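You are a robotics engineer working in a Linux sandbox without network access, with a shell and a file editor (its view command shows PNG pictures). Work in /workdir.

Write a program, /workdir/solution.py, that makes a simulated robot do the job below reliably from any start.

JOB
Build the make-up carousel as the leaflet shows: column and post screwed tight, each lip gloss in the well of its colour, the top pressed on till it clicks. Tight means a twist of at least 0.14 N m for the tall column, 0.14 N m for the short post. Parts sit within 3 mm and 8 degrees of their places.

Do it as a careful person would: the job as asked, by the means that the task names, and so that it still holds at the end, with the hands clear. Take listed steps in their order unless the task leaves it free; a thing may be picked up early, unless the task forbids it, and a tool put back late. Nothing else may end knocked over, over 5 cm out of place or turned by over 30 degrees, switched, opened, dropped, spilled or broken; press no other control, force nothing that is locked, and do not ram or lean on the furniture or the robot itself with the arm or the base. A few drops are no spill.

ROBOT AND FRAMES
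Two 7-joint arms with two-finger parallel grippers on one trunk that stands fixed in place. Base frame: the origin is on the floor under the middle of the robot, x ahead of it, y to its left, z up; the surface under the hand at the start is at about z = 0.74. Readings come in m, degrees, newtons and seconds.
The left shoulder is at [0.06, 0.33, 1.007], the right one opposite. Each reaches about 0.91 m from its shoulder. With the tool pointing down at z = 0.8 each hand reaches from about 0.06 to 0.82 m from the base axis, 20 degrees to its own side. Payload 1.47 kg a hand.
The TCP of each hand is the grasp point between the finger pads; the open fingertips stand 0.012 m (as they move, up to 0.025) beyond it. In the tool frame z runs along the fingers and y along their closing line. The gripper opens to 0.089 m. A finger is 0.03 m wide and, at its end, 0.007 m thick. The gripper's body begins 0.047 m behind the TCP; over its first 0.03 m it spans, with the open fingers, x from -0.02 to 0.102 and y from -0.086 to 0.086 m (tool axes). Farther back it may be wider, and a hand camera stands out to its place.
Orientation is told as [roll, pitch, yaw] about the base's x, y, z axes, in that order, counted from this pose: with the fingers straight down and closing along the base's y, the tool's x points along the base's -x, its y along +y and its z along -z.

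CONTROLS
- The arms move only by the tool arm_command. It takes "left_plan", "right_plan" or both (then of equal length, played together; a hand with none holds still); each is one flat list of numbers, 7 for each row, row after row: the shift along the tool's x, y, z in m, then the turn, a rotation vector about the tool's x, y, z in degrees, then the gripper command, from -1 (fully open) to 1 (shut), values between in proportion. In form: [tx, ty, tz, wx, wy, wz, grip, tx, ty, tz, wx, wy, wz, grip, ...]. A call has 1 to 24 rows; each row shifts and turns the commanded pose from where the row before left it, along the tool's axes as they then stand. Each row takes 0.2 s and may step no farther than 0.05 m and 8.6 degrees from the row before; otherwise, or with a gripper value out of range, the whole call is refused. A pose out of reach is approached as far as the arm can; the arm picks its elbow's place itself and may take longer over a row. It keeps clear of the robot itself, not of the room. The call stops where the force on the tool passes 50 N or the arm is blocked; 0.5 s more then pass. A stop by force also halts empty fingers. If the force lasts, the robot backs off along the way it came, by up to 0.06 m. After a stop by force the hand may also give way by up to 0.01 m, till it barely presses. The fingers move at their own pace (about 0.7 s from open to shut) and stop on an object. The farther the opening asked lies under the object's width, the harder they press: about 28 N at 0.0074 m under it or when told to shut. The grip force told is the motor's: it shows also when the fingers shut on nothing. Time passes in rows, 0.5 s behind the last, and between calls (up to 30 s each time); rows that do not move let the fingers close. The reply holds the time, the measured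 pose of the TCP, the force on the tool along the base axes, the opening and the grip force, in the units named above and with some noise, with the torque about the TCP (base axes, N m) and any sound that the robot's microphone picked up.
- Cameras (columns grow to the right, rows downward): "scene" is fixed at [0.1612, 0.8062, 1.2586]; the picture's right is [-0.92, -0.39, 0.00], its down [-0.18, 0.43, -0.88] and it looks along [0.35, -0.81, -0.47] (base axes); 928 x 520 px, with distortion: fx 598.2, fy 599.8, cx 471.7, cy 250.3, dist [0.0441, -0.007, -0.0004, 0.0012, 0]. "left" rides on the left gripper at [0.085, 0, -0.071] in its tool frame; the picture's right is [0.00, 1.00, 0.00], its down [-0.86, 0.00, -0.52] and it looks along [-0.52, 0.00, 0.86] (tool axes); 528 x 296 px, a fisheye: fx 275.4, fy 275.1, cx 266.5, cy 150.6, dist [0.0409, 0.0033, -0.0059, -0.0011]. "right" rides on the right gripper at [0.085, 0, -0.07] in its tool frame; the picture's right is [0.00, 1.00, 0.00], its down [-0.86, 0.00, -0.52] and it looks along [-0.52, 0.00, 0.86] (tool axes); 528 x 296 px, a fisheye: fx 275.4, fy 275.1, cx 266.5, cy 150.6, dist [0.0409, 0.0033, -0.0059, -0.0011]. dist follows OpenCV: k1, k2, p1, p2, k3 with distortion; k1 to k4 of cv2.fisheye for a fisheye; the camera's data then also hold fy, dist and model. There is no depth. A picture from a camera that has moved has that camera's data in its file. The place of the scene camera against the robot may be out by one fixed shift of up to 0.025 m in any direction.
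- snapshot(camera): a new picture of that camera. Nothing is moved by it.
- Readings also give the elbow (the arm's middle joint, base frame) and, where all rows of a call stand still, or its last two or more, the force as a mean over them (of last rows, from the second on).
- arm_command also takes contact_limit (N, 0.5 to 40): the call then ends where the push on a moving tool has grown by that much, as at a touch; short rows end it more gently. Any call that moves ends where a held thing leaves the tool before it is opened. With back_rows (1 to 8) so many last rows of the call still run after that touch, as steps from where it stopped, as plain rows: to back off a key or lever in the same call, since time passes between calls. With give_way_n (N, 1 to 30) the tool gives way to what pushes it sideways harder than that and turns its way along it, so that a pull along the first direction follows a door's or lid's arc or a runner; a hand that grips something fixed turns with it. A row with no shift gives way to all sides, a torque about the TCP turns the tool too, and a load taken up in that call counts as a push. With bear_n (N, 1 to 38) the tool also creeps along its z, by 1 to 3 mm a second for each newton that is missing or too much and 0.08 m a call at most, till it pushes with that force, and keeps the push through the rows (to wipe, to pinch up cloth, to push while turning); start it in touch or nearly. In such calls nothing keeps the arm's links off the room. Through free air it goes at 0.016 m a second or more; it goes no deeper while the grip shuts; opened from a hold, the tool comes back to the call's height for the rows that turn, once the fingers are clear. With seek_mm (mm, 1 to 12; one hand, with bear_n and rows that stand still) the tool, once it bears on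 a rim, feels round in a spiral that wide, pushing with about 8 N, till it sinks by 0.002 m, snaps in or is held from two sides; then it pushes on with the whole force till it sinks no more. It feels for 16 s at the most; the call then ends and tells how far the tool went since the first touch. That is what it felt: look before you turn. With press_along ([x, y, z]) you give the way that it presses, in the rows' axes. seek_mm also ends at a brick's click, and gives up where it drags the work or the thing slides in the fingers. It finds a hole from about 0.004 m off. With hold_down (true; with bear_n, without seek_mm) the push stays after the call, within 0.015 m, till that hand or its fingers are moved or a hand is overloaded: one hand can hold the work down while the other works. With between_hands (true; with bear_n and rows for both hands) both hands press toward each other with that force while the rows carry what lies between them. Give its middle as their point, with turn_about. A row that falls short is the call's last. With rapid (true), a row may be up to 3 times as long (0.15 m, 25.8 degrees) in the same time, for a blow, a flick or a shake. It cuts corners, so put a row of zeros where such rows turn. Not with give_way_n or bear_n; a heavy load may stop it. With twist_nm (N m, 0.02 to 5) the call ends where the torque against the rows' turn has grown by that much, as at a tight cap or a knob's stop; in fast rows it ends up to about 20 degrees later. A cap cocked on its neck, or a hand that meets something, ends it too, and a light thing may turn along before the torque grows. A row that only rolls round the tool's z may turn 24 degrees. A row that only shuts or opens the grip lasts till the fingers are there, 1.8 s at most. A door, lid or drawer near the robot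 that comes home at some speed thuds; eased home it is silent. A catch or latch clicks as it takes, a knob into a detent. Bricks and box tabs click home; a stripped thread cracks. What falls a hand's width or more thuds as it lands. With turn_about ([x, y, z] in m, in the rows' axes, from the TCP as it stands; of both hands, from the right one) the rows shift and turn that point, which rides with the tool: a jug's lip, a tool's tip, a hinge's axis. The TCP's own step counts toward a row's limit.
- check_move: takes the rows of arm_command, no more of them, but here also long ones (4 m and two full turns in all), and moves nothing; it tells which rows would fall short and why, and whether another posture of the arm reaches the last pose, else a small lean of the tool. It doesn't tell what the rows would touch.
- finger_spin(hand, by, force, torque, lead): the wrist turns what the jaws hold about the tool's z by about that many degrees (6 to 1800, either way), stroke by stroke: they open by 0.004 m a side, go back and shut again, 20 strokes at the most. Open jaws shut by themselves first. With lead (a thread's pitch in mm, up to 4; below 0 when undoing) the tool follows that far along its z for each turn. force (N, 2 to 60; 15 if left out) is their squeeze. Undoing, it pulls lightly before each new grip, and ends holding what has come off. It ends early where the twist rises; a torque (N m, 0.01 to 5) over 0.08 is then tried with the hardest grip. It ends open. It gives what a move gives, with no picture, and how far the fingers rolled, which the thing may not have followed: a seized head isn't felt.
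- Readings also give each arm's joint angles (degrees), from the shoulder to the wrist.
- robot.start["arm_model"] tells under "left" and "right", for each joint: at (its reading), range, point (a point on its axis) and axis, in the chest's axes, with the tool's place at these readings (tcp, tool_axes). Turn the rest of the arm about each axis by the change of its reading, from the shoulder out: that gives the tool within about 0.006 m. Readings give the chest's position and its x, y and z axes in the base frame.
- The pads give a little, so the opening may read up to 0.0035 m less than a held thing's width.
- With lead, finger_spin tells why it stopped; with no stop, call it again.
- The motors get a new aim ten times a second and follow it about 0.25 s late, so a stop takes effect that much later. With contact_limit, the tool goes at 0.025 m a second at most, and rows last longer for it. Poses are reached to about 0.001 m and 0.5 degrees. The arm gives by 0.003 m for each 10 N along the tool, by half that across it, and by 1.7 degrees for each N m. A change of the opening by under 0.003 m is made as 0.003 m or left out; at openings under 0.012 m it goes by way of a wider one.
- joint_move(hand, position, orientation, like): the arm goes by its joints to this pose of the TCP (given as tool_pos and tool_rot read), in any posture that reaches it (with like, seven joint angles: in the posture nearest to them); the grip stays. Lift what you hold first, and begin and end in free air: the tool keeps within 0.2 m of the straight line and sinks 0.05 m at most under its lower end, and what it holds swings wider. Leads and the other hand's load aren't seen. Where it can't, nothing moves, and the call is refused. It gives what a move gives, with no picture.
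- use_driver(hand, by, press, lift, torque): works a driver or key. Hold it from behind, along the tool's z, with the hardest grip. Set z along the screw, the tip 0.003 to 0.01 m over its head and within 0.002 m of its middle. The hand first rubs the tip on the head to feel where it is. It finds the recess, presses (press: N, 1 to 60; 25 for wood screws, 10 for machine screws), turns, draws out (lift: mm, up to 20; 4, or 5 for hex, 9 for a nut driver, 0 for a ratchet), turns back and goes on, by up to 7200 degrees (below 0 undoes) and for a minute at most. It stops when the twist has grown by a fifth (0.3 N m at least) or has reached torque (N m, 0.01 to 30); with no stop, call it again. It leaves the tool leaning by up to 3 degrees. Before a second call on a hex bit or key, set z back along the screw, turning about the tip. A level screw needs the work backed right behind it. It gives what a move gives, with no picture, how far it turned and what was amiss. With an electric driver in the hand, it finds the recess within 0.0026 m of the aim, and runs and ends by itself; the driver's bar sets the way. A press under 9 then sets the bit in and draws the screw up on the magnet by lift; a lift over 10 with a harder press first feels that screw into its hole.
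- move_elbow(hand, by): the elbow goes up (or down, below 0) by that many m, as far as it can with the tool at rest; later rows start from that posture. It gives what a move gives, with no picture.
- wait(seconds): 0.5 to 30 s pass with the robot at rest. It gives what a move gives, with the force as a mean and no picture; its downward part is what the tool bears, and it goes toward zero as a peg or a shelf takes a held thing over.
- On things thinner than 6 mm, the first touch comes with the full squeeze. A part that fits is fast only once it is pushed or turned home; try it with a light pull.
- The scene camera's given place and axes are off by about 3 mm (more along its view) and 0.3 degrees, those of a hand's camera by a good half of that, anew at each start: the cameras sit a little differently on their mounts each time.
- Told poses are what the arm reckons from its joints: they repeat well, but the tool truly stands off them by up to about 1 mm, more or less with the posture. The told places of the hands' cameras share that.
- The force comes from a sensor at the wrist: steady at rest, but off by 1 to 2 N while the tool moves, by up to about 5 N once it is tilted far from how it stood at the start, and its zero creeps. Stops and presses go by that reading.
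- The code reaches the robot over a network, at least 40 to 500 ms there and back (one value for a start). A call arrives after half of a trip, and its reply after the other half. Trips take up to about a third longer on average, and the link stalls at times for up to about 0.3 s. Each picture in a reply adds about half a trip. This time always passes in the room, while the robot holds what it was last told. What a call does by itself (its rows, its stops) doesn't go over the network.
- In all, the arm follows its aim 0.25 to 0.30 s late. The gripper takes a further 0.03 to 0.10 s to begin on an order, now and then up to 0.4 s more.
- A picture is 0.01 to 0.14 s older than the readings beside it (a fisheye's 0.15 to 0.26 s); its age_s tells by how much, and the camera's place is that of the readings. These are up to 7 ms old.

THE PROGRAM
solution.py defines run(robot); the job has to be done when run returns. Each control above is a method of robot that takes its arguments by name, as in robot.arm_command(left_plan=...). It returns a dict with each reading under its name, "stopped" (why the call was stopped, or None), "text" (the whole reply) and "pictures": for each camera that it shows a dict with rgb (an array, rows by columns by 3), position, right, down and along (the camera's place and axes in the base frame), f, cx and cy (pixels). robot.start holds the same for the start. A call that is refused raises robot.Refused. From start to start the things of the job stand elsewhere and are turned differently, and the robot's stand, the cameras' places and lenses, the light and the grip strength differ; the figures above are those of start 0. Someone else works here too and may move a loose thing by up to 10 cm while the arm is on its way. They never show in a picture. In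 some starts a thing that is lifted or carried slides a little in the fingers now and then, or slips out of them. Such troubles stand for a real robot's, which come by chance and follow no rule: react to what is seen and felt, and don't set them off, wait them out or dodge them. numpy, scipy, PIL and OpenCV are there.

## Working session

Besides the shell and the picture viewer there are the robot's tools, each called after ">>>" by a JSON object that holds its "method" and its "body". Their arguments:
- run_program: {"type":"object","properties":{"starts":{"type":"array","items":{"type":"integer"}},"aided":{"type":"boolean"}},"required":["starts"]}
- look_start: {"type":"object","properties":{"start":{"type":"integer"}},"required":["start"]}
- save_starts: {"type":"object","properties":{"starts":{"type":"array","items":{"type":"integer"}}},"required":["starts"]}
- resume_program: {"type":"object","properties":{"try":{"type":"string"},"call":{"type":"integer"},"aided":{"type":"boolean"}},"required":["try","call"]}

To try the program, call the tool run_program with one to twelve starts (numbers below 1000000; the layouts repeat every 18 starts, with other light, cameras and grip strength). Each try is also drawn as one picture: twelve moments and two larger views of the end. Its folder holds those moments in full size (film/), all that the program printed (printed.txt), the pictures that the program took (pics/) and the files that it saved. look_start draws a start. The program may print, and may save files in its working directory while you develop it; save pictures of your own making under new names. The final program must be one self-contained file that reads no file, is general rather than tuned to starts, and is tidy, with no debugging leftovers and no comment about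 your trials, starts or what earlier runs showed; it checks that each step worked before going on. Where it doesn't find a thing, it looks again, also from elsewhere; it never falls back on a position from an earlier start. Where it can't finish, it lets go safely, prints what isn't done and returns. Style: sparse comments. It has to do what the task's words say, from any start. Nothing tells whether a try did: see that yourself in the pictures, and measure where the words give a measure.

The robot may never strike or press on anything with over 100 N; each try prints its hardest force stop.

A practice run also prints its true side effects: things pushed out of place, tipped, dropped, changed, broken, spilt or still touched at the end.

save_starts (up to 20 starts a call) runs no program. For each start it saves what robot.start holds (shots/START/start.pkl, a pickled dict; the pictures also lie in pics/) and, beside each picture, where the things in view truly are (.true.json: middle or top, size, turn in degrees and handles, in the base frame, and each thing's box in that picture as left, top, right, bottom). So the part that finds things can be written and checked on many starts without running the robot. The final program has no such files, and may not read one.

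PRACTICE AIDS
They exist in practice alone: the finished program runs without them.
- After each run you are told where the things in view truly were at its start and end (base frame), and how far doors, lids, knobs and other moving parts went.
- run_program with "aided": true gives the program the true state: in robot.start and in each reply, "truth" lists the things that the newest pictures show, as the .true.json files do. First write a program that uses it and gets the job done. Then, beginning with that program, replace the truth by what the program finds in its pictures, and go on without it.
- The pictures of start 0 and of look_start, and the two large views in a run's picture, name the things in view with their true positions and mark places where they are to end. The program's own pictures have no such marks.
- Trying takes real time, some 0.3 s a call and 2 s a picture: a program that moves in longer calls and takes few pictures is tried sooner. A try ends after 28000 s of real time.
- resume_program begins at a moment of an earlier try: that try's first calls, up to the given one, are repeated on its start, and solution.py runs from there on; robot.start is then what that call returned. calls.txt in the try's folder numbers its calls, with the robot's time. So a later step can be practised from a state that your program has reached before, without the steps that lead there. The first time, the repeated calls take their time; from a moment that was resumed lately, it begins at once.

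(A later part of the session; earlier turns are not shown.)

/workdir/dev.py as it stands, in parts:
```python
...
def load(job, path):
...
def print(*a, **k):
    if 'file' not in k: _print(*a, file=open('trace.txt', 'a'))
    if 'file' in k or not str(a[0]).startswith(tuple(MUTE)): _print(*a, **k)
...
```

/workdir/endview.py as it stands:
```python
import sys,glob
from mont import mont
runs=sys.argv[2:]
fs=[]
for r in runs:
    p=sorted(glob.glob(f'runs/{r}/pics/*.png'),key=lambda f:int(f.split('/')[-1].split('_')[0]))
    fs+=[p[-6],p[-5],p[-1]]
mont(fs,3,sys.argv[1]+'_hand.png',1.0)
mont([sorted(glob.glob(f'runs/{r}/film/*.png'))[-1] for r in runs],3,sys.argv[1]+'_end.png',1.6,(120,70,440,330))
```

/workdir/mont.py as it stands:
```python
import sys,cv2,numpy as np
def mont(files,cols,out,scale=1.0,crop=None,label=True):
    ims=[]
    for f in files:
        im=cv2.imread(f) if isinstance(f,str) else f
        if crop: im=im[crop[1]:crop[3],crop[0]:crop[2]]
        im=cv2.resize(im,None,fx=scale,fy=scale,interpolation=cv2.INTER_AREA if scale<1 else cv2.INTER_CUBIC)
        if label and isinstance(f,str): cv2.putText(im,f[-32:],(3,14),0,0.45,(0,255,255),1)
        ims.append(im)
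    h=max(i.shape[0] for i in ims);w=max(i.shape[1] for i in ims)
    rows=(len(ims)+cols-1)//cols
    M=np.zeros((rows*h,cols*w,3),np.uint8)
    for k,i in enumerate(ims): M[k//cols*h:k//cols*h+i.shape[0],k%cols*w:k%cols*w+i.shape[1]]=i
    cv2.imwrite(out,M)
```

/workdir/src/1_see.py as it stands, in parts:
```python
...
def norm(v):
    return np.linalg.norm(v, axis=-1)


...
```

View /workdir/v/e062_end.png

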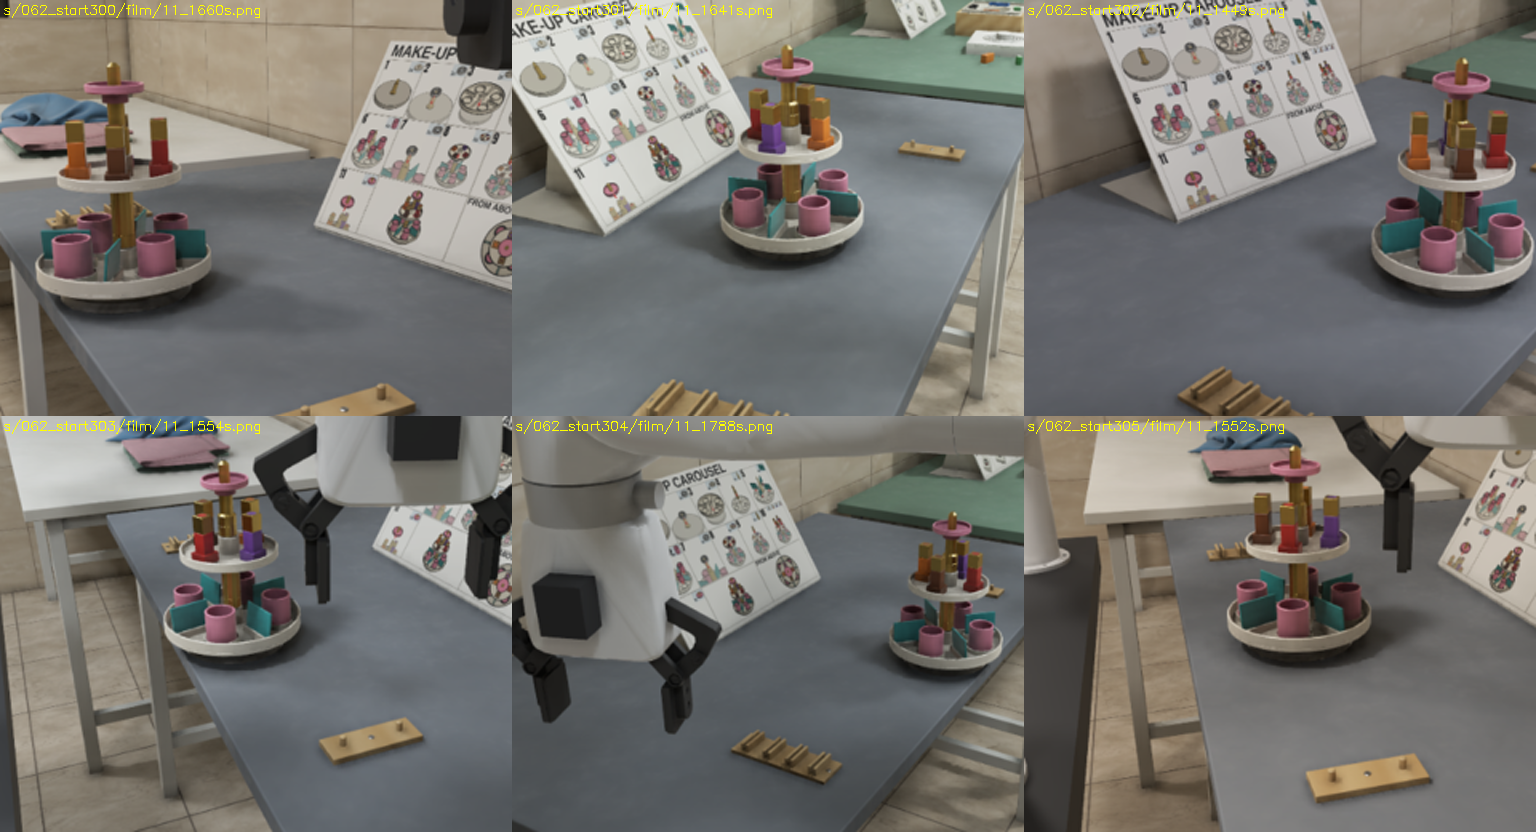

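View /workdir/v/e062_hand.png

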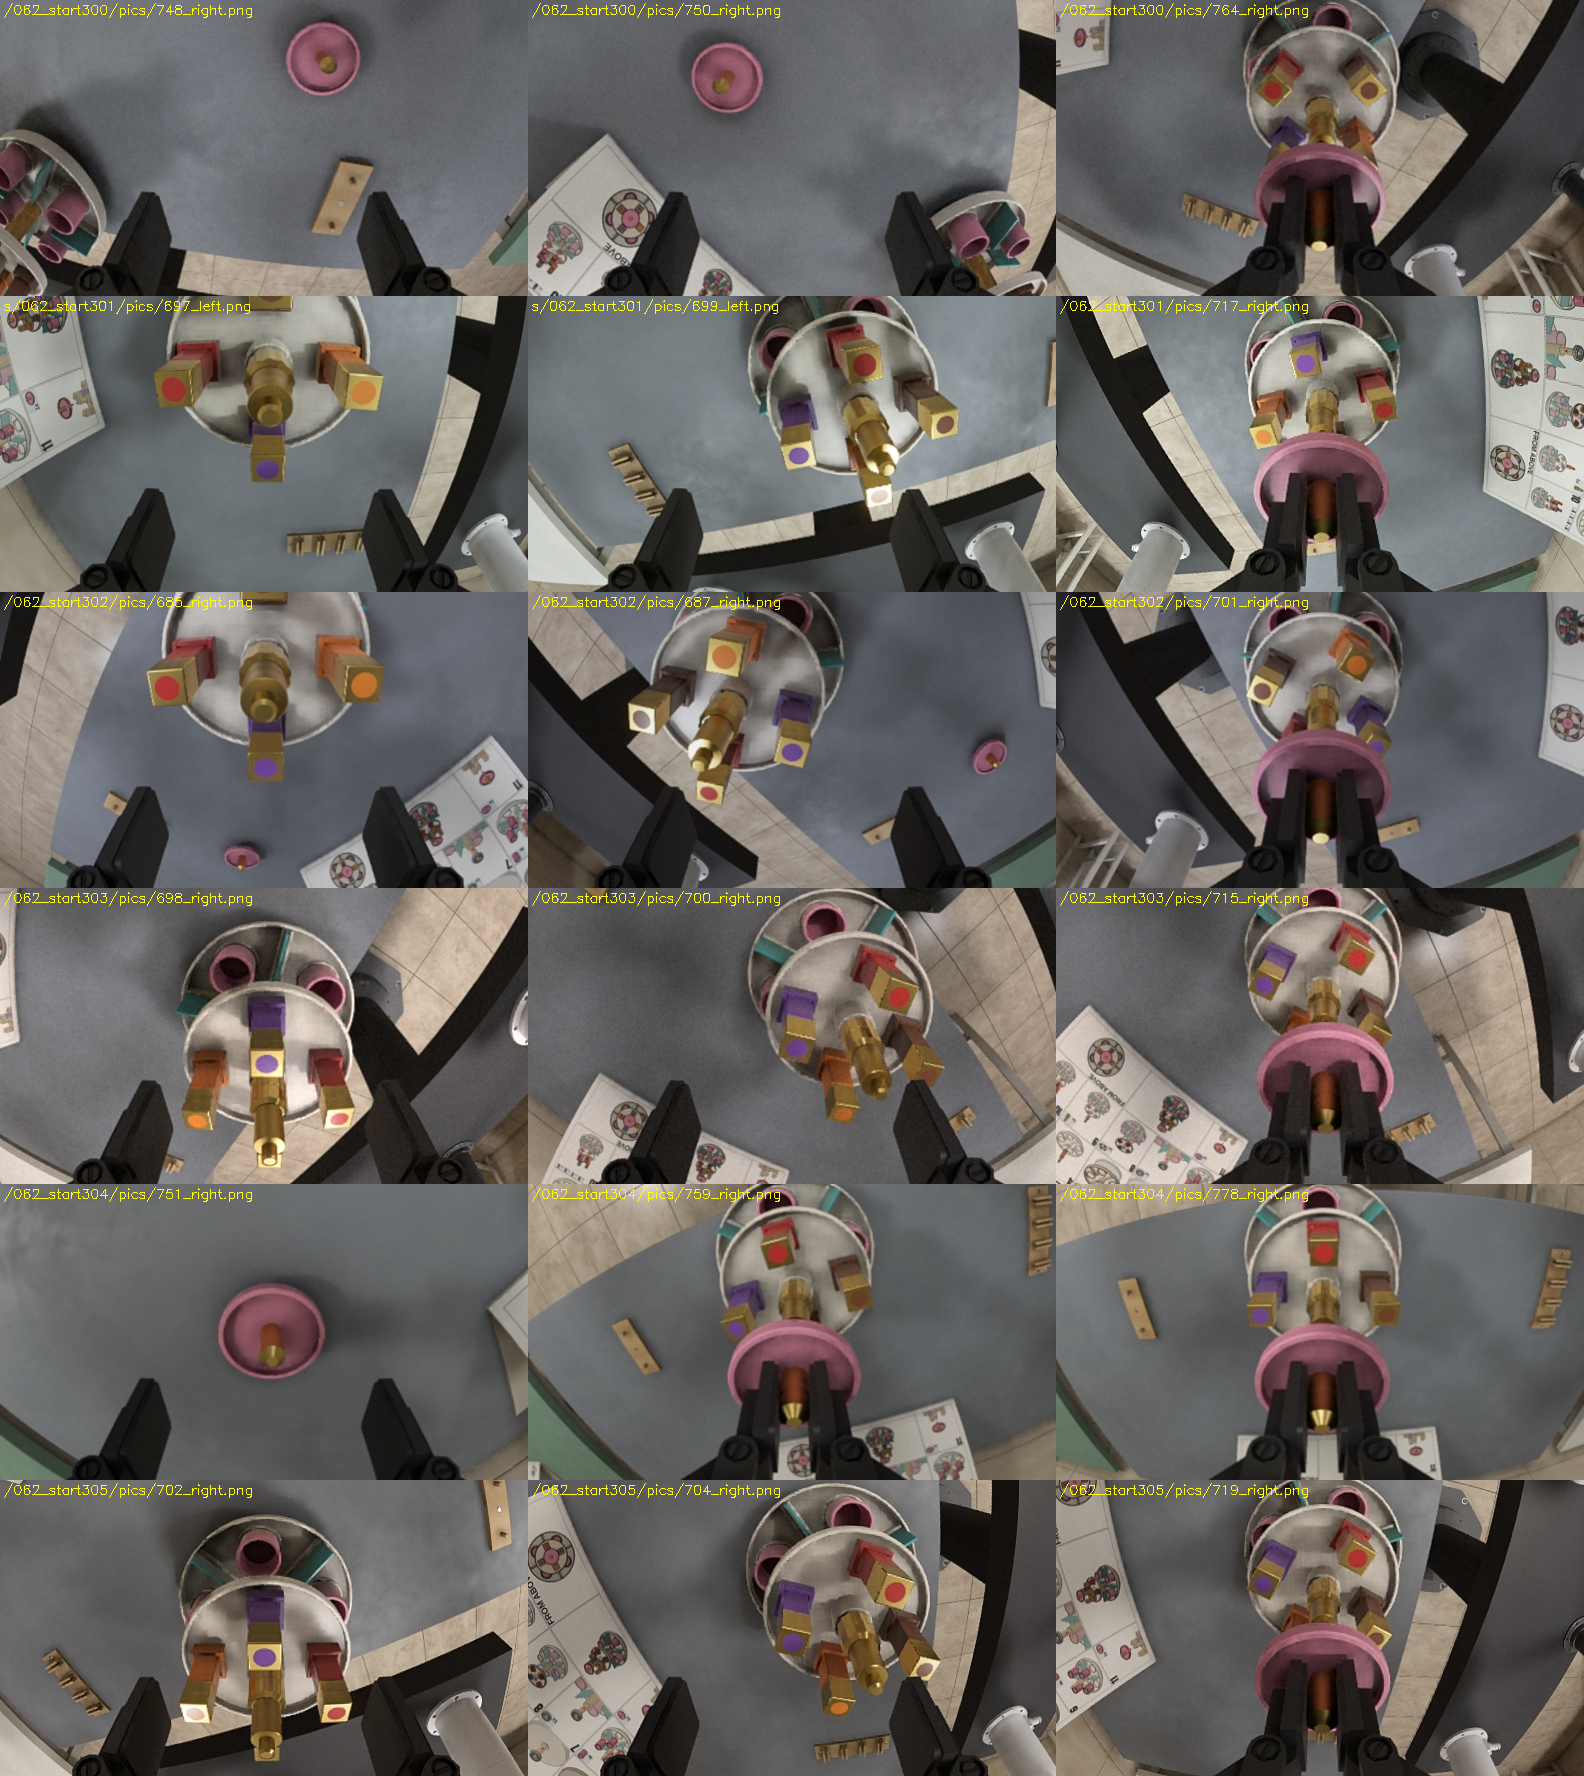

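>>> {"method": "run_program", "body": {"starts": [306,307,308,309,310,311]}}

```text
start 306: the program ran to its end; ended at 1740 s after 697 calls; force stops 0; side effects: none; picture: runs/063_start306/film.png
truly, at the start (base frame, m): carousel foot middle [0.654, -0.098, 0.773], turned 70.0 degrees; bearing ring middle [0.729, 0.044, 0.744], turned 96.0 degrees; bearing ring middle [0.515, -0.083, 0.744], turned 84.0 degrees; divider middle [0.428, 0.28, 0.768], turned -90.0 degrees; brush pot middle [0.696, 0.21, 0.763], turned 48.0 degrees; divider middle [0.461, 0.28, 0.768], turned -90.0 degrees; brush pot middle [0.637, 0.05, 0.763], turned -124.0 degrees; divider middle [0.5, 0.28, 0.768], turned -90.0 degrees; brush pot middle [0.58, 0.331, 0.763], turned -92.0 degrees; divider middle [0.536, 0.28, 0.768], turned -90.0 degrees; brush pot middle [0.455, 0.426, 0.763], turned -126.0 degrees; lip gloss middle [0.574, -0.476, 0.771], turned -118.0 degrees; lip gloss middle [0.538, -0.555, 0.771], turned -88.0 degrees; lip gloss middle [0.827, -0.445, 0.771], turned 4.0 degrees; lip gloss middle [0.43, -0.131, 0.771], turned 28.0 degrees; large deck middle [0.48, 0.12, 0.754], turned -80.0 degrees
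truly, at the end (base frame, m): carousel foot middle [0.539, -0.056, 0.773], turned 93.0 degrees; divider middle [0.501, -0.106, 0.791], turned -125.0 degrees; brush pot middle [0.6, -0.044, 0.792], turned 13.0 degrees; divider middle [0.577, -0.004, 0.791], turned 55.0 degrees; brush pot middle [0.55, -0.117, 0.792], turned 80.0 degrees; divider middle [0.59, -0.093, 0.791], turned -35.0 degrees; brush pot middle [0.528, 0.006, 0.792], turned 130.0 degrees; divider middle [0.485, -0.02, 0.791], turned 145.0 degrees; brush pot middle [0.478, -0.065, 0.792], turned 124.0 degrees; lip gloss middle [0.555, -0.014, 0.904], turned -110.0 degrees; lip gloss middle [0.498, -0.04, 0.904], turned -110.0 degrees; lip gloss middle [0.524, -0.097, 0.904], turned 70.0 degrees; lip gloss middle [0.581, -0.07, 0.904], turned 160.0 degrees; large deck middle [0.539, -0.055, 0.779], turned -125.0 degrees; small deck middle [0.54, -0.056, 0.883], turned 70.0 degrees; tall column middle [0.539, -0.056, 0.852], turned -61.0 degrees
Trying again: the ring isn't where it should be.
The carousel is built.

start 307: the program ran to its end; ended at 1508 s after 686 calls; force stops 0; side effects: none; picture: runs/063_start307/film.png
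truly, at the start (base frame, m): carousel foot middle [0.672, 0.0, 0.773], turned -92.0 degrees; bearing ring middle [0.547, -0.054, 0.744], turned 147.0 degrees; bearing ring middle [0.499, -0.119, 0.744], turned 48.0 degrees; divider middle [0.528, 0.38, 0.768], turned -90.0 degrees; brush pot middle [0.732, 0.122, 0.763], turned -73.0 degrees; divider middle [0.561, 0.38, 0.768], turned -90.0 degrees; brush pot middle [0.811, 0.016, 0.763], turned -42.0 degrees; divider middle [0.6, 0.38, 0.768], turned -90.0 degrees; brush pot middle [0.724, 0.399, 0.763], turned 85.0 degrees; divider middle [0.636, 0.38, 0.768], turned -90.0 degrees; brush pot middle [0.833, 0.234, 0.763], turned -117.0 degrees; lip gloss middle [0.5, -0.362, 0.771], turned 67.0 degrees; lip gloss middle [0.698, 0.245, 0.771], turned -35.0 degrees; lip gloss middle [0.483, -0.216, 0.771], turned 44.0 degrees; lip gloss middle [0.816, -0.234, 0.771], turned 43.0 degrees; large deck middle [0.569, 0.187, 0.754], turned -1.0 degrees
truly, at the end (base frame, m): carousel foot middle [0.572, -0.003, 0.773], turned -132.0 degrees; divider middle [0.609, 0.049, 0.791], turned 53.0 degrees; brush pot middle [0.634, 0.005, 0.792], turned 114.0 degrees; divider middle [0.523, 0.037, 0.791], turned -37.0 degrees; brush pot middle [0.58, -0.064, 0.792], turned -111.0 degrees; divider middle [0.622, -0.043, 0.791], turned 143.0 degrees; brush pot middle [0.564, 0.059, 0.792], turned 78.0 degrees; divider middle [0.535, -0.054, 0.791], turned -127.0 degrees; brush pot middle [0.51, -0.011, 0.792], turned -111.0 degrees; lip gloss middle [0.615, -0.014, 0.904], turned 77.0 degrees; lip gloss middle [0.582, 0.04, 0.904], turned -103.0 degrees; lip gloss middle [0.53, 0.006, 0.904], turned -103.0 degrees;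 lip gloss middle [0.562, -0.046, 0.904], turned 76.0 degrees; large deck middle [0.572, -0.003, 0.779], turned -37.0 degrees; small deck middle [0.572, -0.003, 0.883], turned -13.0 degrees; tall column middle [0.572, -0.003, 0.852], turned -69.0 degrees
The carousel is built.

start 308: the program ran to its end; ended at 1501 s after 672 calls; force stops 0; side effects: none; picture: runs/063_start308/film.png
truly, at the start (base frame, m): carousel foot middle [0.556, -0.084, 0.773], turned -88.0 degrees; bearing ring middle [0.579, -0.253, 0.744], turned 134.0 degrees; bearing ring middle [0.389, -0.128, 0.744], turned 19.0 degrees; divider middle [0.428, 0.28, 0.768], turned -90.0 degrees; brush pot middle [0.74, -0.105, 0.763], turned 73.0 degrees; divider middle [0.461, 0.28, 0.768], turned -90.0 degrees; brush pot middle [0.396, -0.036, 0.763], turned 23.0 degrees; divider middle [0.5, 0.28, 0.768], turned -90.0 degrees; brush pot middle [0.711, 0.214, 0.763], turned -178.0 degrees; divider middle [0.536, 0.28, 0.768], turned -90.0 degrees; brush pot middle [0.603, 0.391, 0.763], turned 6.0 degrees; lip gloss middle [0.588, -0.428, 0.771], turned 133.0 degrees; lip gloss middle [0.635, 0.024, 0.771], turned 16.0 degrees; lip gloss middle [0.761, -0.231, 0.771], turned -118.0 degrees; lip gloss middle [0.682, -0.063, 0.771], turned 43.0 degrees; large deck middle [0.48, 0.12, 0.754], turned -80.0 degrees
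truly, at the end (base frame, m): carousel foot middle [0.524, -0.074, 0.773], turned -142.0 degrees; bearing ring middle [0.524, -0.074, 0.865], turned 154.0 degrees; divider middle [0.484, -0.123, 0.791], turned -128.0 degrees; brush pot middle [0.586, -0.067, 0.792], turned -70.0 degrees; divider middle [0.562, -0.023, 0.791], turned 52.0 degrees; brush pot middle [0.531, -0.135, 0.792], turned 150.0 degrees; divider middle [0.573, -0.115, 0.791], turned -38.0 degrees; brush pot middle [0.517, -0.013, 0.792], turned 25.0 degrees; divider middle [0.473, -0.036, 0.791], turned 142.0 degrees; brush pot middle [0.463, -0.081, 0.792], turned 117.0 degrees; lip gloss middle [0.549, -0.111, 0.904], turned -57.0 degrees; lip gloss middle [0.561, -0.05, 0.904], turned 34.0 degrees; lip gloss middle [0.5, -0.037, 0.904], turned -146.0 degrees; lip gloss middle [0.488, -0.098, 0.904], turned 34.0 degrees; large deck middle [0.524, -0.074, 0.779], turned -128.0 degrees; small deck middle [0.524, -0.074, 0.883], turned -56.0 degrees
The carousel is built.

start 309: the program ran to its end; ended at 1599 s after 703 calls; force stops 0; side effects: none; picture: runs/063_start309/film.png
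truly, at the start (base frame, m): carousel foot middle [0.61, 0.05, 0.773], turned -90.0 degrees; bearing ring middle [0.495, 0.047, 0.744], turned 176.0 degrees; bearing ring middle [0.761, 0.199, 0.744], turned -70.0 degrees; divider middle [0.478, 0.43, 0.768], turned -90.0 degrees; brush pot middle [0.503, 0.107, 0.763], turned 96.0 degrees; divider middle [0.511, 0.43, 0.768], turned -90.0 degrees; brush pot middle [0.731, 0.341, 0.763], turned -144.0 degrees; divider middle [0.55, 0.43, 0.768], turned -90.0 degrees; brush pot middle [0.743, 0.089, 0.763], turned 137.0 degrees; divider middle [0.586, 0.43, 0.768], turned -90.0 degrees; brush pot middle [0.65, 0.433, 0.763], turned 160.0 degrees; lip gloss middle [0.691, 0.177, 0.771], turned 144.0 degrees; lip gloss middle [0.422, 0.047, 0.771], turned 25.0 degrees; lip gloss middle [0.788, 0.015, 0.771], turned 134.0 degrees; lip gloss middle [0.691, -0.081, 0.771], turned 26.0 degrees; large deck middle [0.526, 0.268, 0.754], turned -79.0 degrees
truly, at the end (base frame, m): carousel foot middle [0.467, -0.111, 0.773], turned -66.0 degrees; divider middle [0.414, -0.075, 0.791], turned -35.0 degrees; brush pot middle [0.528, -0.1, 0.792], turned -45.0 degrees; divider middle [0.506, -0.06, 0.791], turned 55.0 degrees; divider middle [0.428, -0.162, 0.791], turned -125.0 degrees; brush pot middle [0.406, -0.121, 0.792], turned 64.0 degrees; lip gloss middle [0.473, -0.068, 0.904], turned 172.0 degrees; lip gloss middle [0.424, -0.105, 0.904], turned 82.0 degrees; lip gloss middle [0.462, -0.155, 0.904], turned 82.0 degrees; lip gloss middle [0.511, -0.117, 0.904], turned 82.0 degrees; large deck middle [0.467, -0.111, 0.779], turned -125.0 degrees; small deck middle [0.468, -0.111, 0.883], turned 82.0 degrees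; short post middle [0.467, -0.111, 0.931], turned -82.0 degrees; carousel top middle [0.467, -0.111, 0.975], turned -64.0 degrees
Trying again: the pot isn't where it should be.
The carousel is built.

start 310: the program ran to its end; ended at 1528 s after 686 calls; force stops 0; side effects: none; picture: runs/063_start310/film.png
truly, at the start (base frame, m): carousel foot middle [0.591, -0.047, 0.773], turned -78.0 degrees; bearing ring middle [0.452, -0.117, 0.744], turned -25.0 degrees; bearing ring middle [0.776, -0.138, 0.744], turned -67.0 degrees; divider middle [0.478, 0.33, 0.768], turned -90.0 degrees; brush pot middle [0.756, 0.015, 0.763], turned -24.0 degrees; divider middle [0.511, 0.33, 0.768], turned -90.0 degrees; brush pot middle [0.761, 0.098, 0.763], turned 149.0 degrees; divider middle [0.55, 0.33, 0.768], turned -90.0 degrees; brush pot middle [0.558, 0.447, 0.763], turned 85.0 degrees; divider middle [0.586, 0.33, 0.768], turned -90.0 degrees; brush pot middle [0.755, 0.289, 0.763], turned -46.0 degrees; lip gloss middle [0.8, -0.249, 0.771], turned 30.0 degrees; lip gloss middle [0.693, -0.312, 0.771], turned 93.0 degrees; lip gloss middle [0.715, -0.254, 0.771], turned -10.0 degrees; lip gloss middle [0.68, 0.106, 0.771], turned 147.0 degrees; large deck middle [0.532, 0.156, 0.754], turned -93.0 degrees
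truly, at the end (base frame, m): carousel foot middle [0.562, -0.026, 0.773], turned -114.0 degrees; divider middle [0.515, -0.071, 0.791], turned -138.0 degrees; brush pot middle [0.623, -0.03, 0.792], turned 107.0 degrees; divider middle [0.611, 0.014, 0.791], turned 42.0 degrees; brush pot middle [0.565, 0.035, 0.792], turned 116.0 degrees; divider middle [0.521, 0.022, 0.791], turned -48.0 degrees; brush pot middle [0.557, -0.088, 0.792], turned -24.0 degrees; divider middle [0.605, -0.073, 0.791], turned 132.0 degrees; brush pot middle [0.5, -0.023, 0.792], turned -79.0 degrees; lip gloss middle [0.594, 0.003, 0.904], turned 43.0 degrees; lip gloss middle [0.532, 0.006, 0.904], turned 133.0 degrees; lip gloss middle [0.53, -0.056, 0.904], turned -47.0 degrees; lip gloss middle [0.592, -0.059, 0.904], turned 133.0 degrees; large deck middle [0.562, -0.027, 0.779], turned -138.0 degrees; small deck middle [0.562, -0.027, 0.883], turned 43.0 degrees; tall column middle [0.562, -0.026, 0.852], turned -60.0 degrees
The carousel is built.

start 311: the program ran to its end; ended at 1622 s after 659 calls; force stops 0; side effects: none; picture: runs/063_start311/film.png
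truly, at the start (base frame, m): carousel foot middle [0.561, -0.16, 0.773], turned -93.0 degrees; bearing ring middle [0.661, -0.347, 0.744], turned 131.0 degrees; bearing ring middle [0.753, -0.319, 0.744], turned 146.0 degrees; divider middle [0.478, 0.23, 0.768], turned -90.0 degrees; brush pot middle [0.676, 0.031, 0.763], turned 42.0 degrees; divider middle [0.511, 0.23, 0.768], turned -90.0 degrees; brush pot middle [0.584, 0.367, 0.763], turned -1.0 degrees; divider middle [0.55, 0.23, 0.768], turned -90.0 degrees; brush pot middle [0.691, -0.071, 0.763], turned 156.0 degrees; divider middle [0.586, 0.23, 0.768], turned -90.0 degrees; brush pot middle [0.697, 0.201, 0.763], turned 66.0 degrees; lip gloss middle [0.767, -0.186, 0.771], turned 76.0 degrees; lip gloss middle [0.702, -0.516, 0.771], turned -104.0 degrees; lip gloss middle [0.71, -0.232, 0.771], turned 42.0 degrees; lip gloss middle [0.68, -0.407, 0.771], turned 100.0 degrees; large deck middle [0.535, 0.058, 0.754], turned -89.0 degrees
truly, at the end (base frame, m): carousel foot middle [0.467, -0.116, 0.773], turned -73.0 degrees; divider middle [0.44, -0.058, 0.791], turned 113.0 degrees; brush pot middle [0.489, -0.058, 0.792], turned -113.0 degrees; divider middle [0.494, -0.174, 0.791], turned 113.0 degrees; brush pot middle [0.443, -0.173, 0.792], turned -69.0 degrees; divider middle [0.527, -0.092, 0.791], turned 23.0 degrees; brush pot middle [0.525, -0.139, 0.792], turned -1.0 degrees; divider middle [0.408, -0.139, 0.791], turned -157.0 degrees; brush pot middle [0.409, -0.093, 0.792], turned -31.0 degrees; lip gloss middle [0.476, -0.072, 0.904], turned 169.0 degrees; lip gloss middle [0.425, -0.107, 0.904], turned -11.0 degrees; lip gloss middle [0.459, -0.159, 0.904], turned -11.0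 degrees; lip gloss middle [0.511, -0.124, 0.904], turned 169.0 degrees; large deck middle [0.467, -0.116, 0.779], turned -67.0 degrees; small deck middle [0.468, -0.116, 0.883], turned 79.0 degrees; tall column middle [0.467, -0.116, 0.852], turned -68.0 degrees
The carousel is built.
```

```bash
cd /workdir; python3 endview.py v/e063 063_start3{06,07,08,09,10,11}
```

```text
(no output)
```

View /workdir/v/e063_end.png

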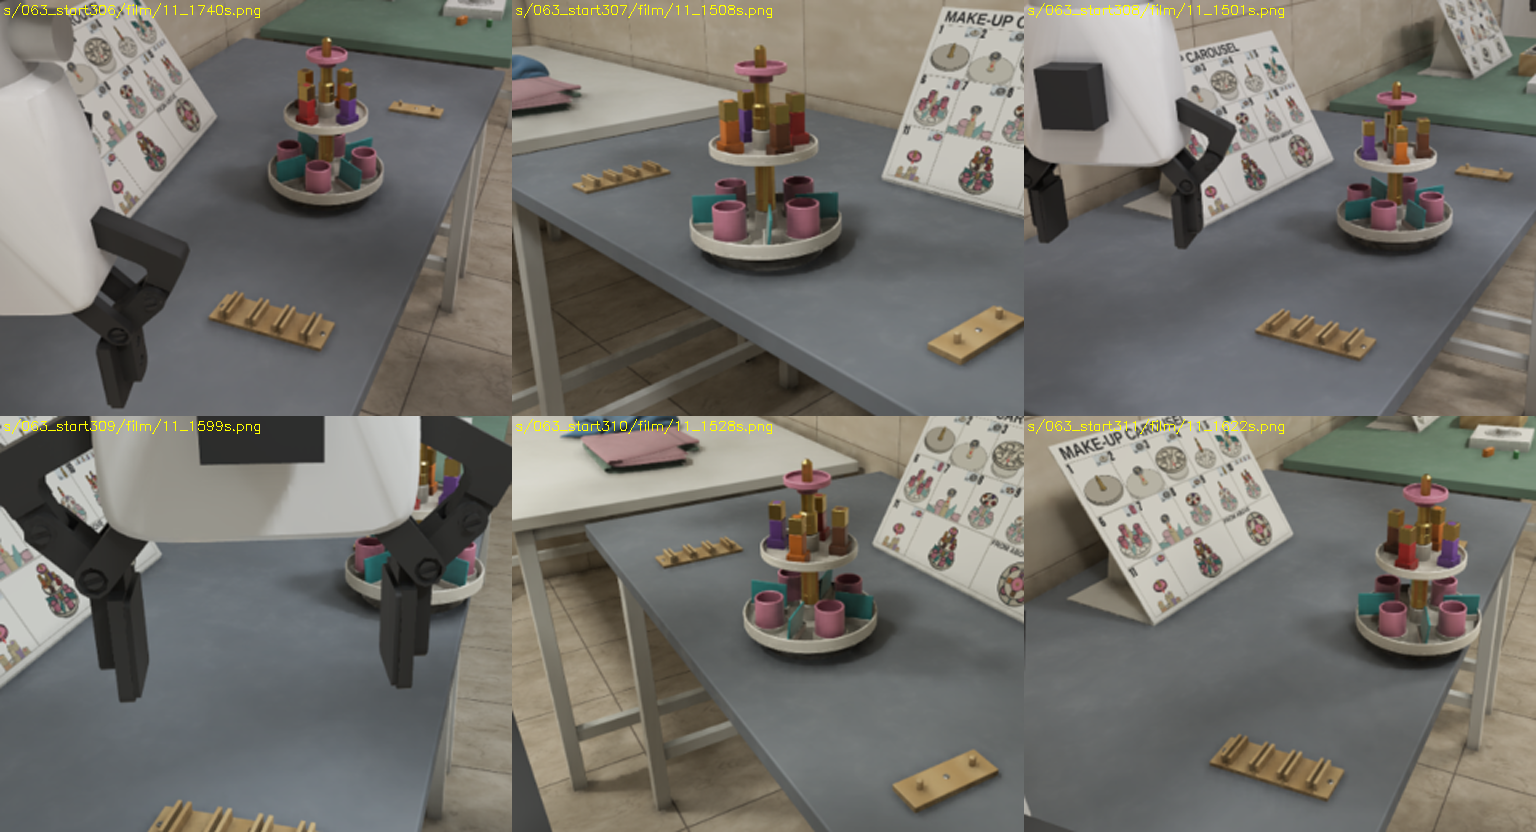

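View /workdir/v/e063_hand.png

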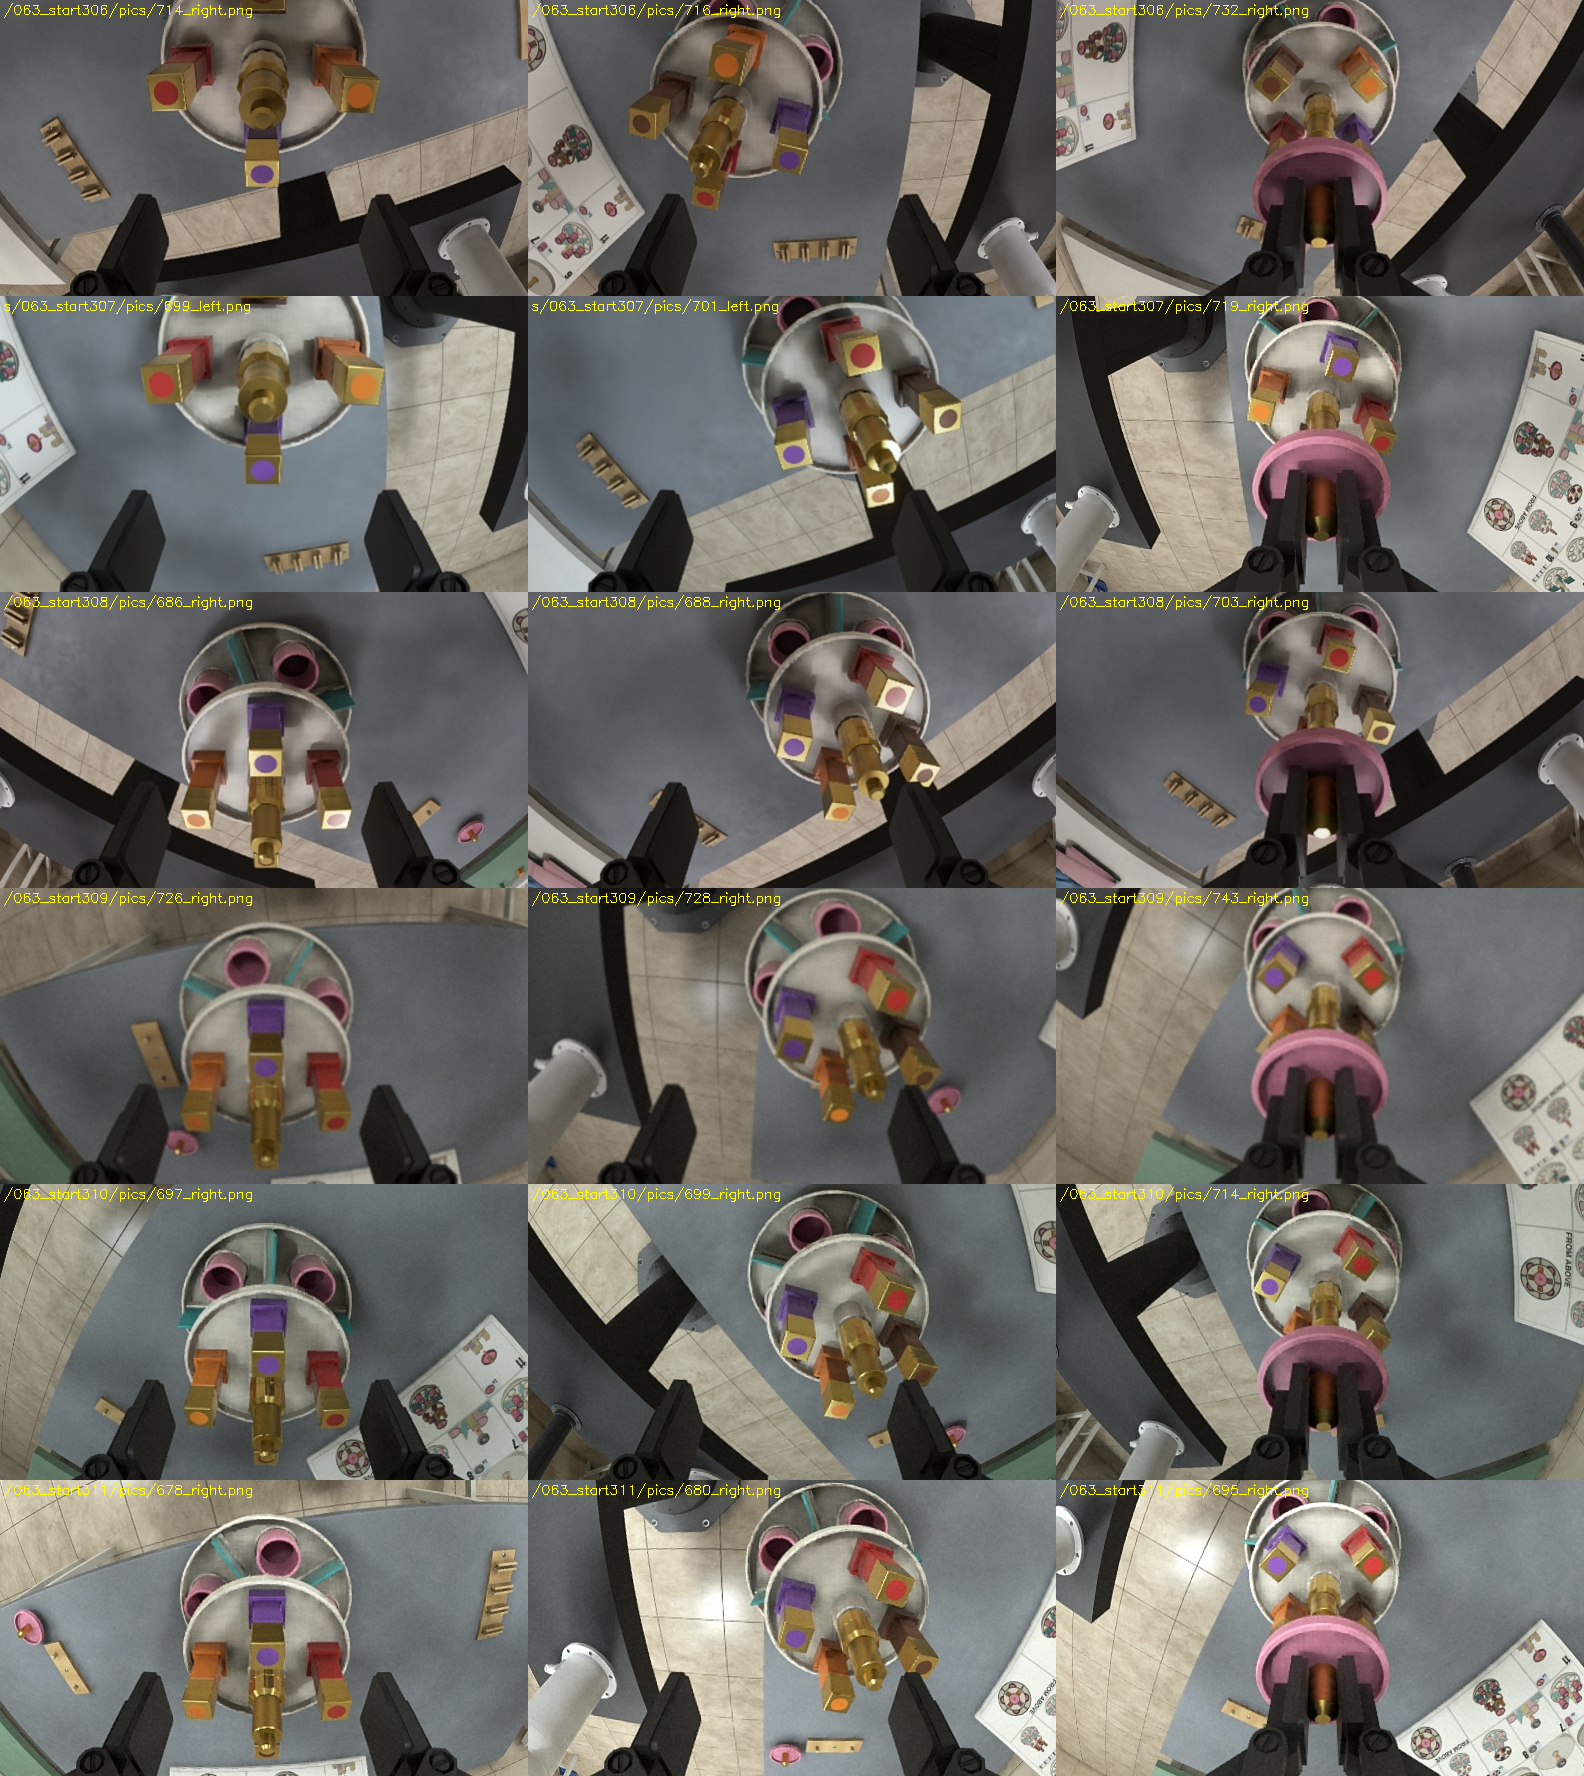

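View /workdir/runs/063_start309/film.png

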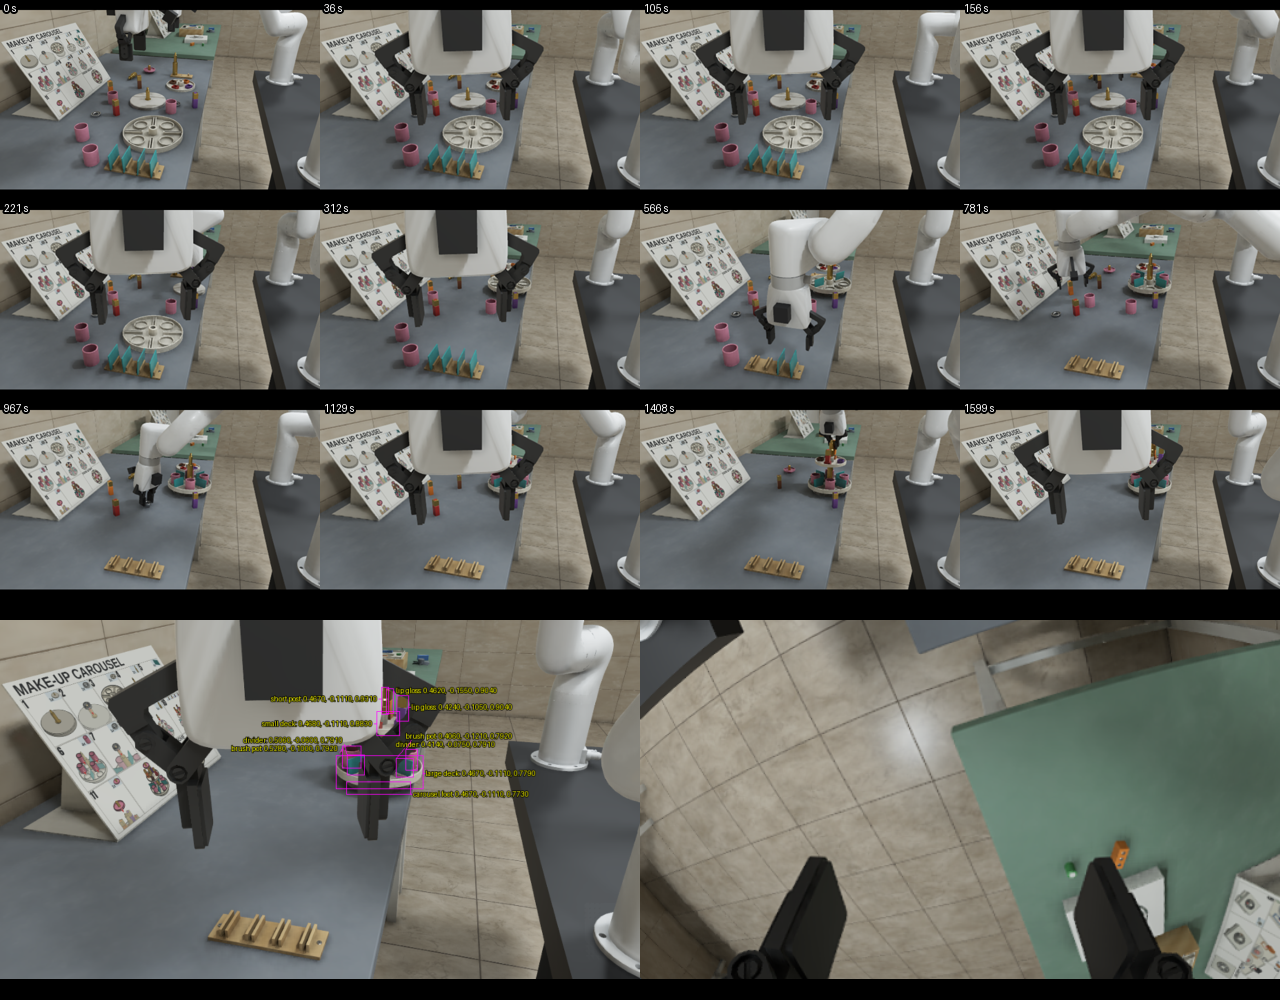

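```bash
cd /workdir && python3 - <<'EOF'
import glob,json,numpy as np
from mont import mont
p=sorted(glob.glob('runs/063_start309/pics/*.png'),key=lambda f:int(f.split('/')[-1].split('_')[0]))[3:]
sel=[]
for f in p:
    d=json.load(open(f[:-4]+'.json')); c=np.array(d['position']); a=np.array(d['along'])
    v=np.array([.467,-.111,.79])-c
    if 430<int(f.split('/')[-1].split('_')[0]) and np.linalg.norm(v[:2])<.16 and v@a/np.linalg.norm(v)>.9: sel.append(f)
print([s.split('/')[-1] for s in sel])
mont(sel[:9],3,'v/c309.png',1.0)
EOF
```

```text
['463_right.png', '497_left.png', '511_left.png', '513_left.png', '544_right.png', '546_right.png', '596_right.png', '626_left.png', '637_left.png', '639_left.png', '653_left.png', '669_left.png', '671_left.png', '673_left.png', '690_right.png', '701_right.png', '703_right.png', '716_right.png', '726_right.png', '728_right.png', '743_right.png']
```

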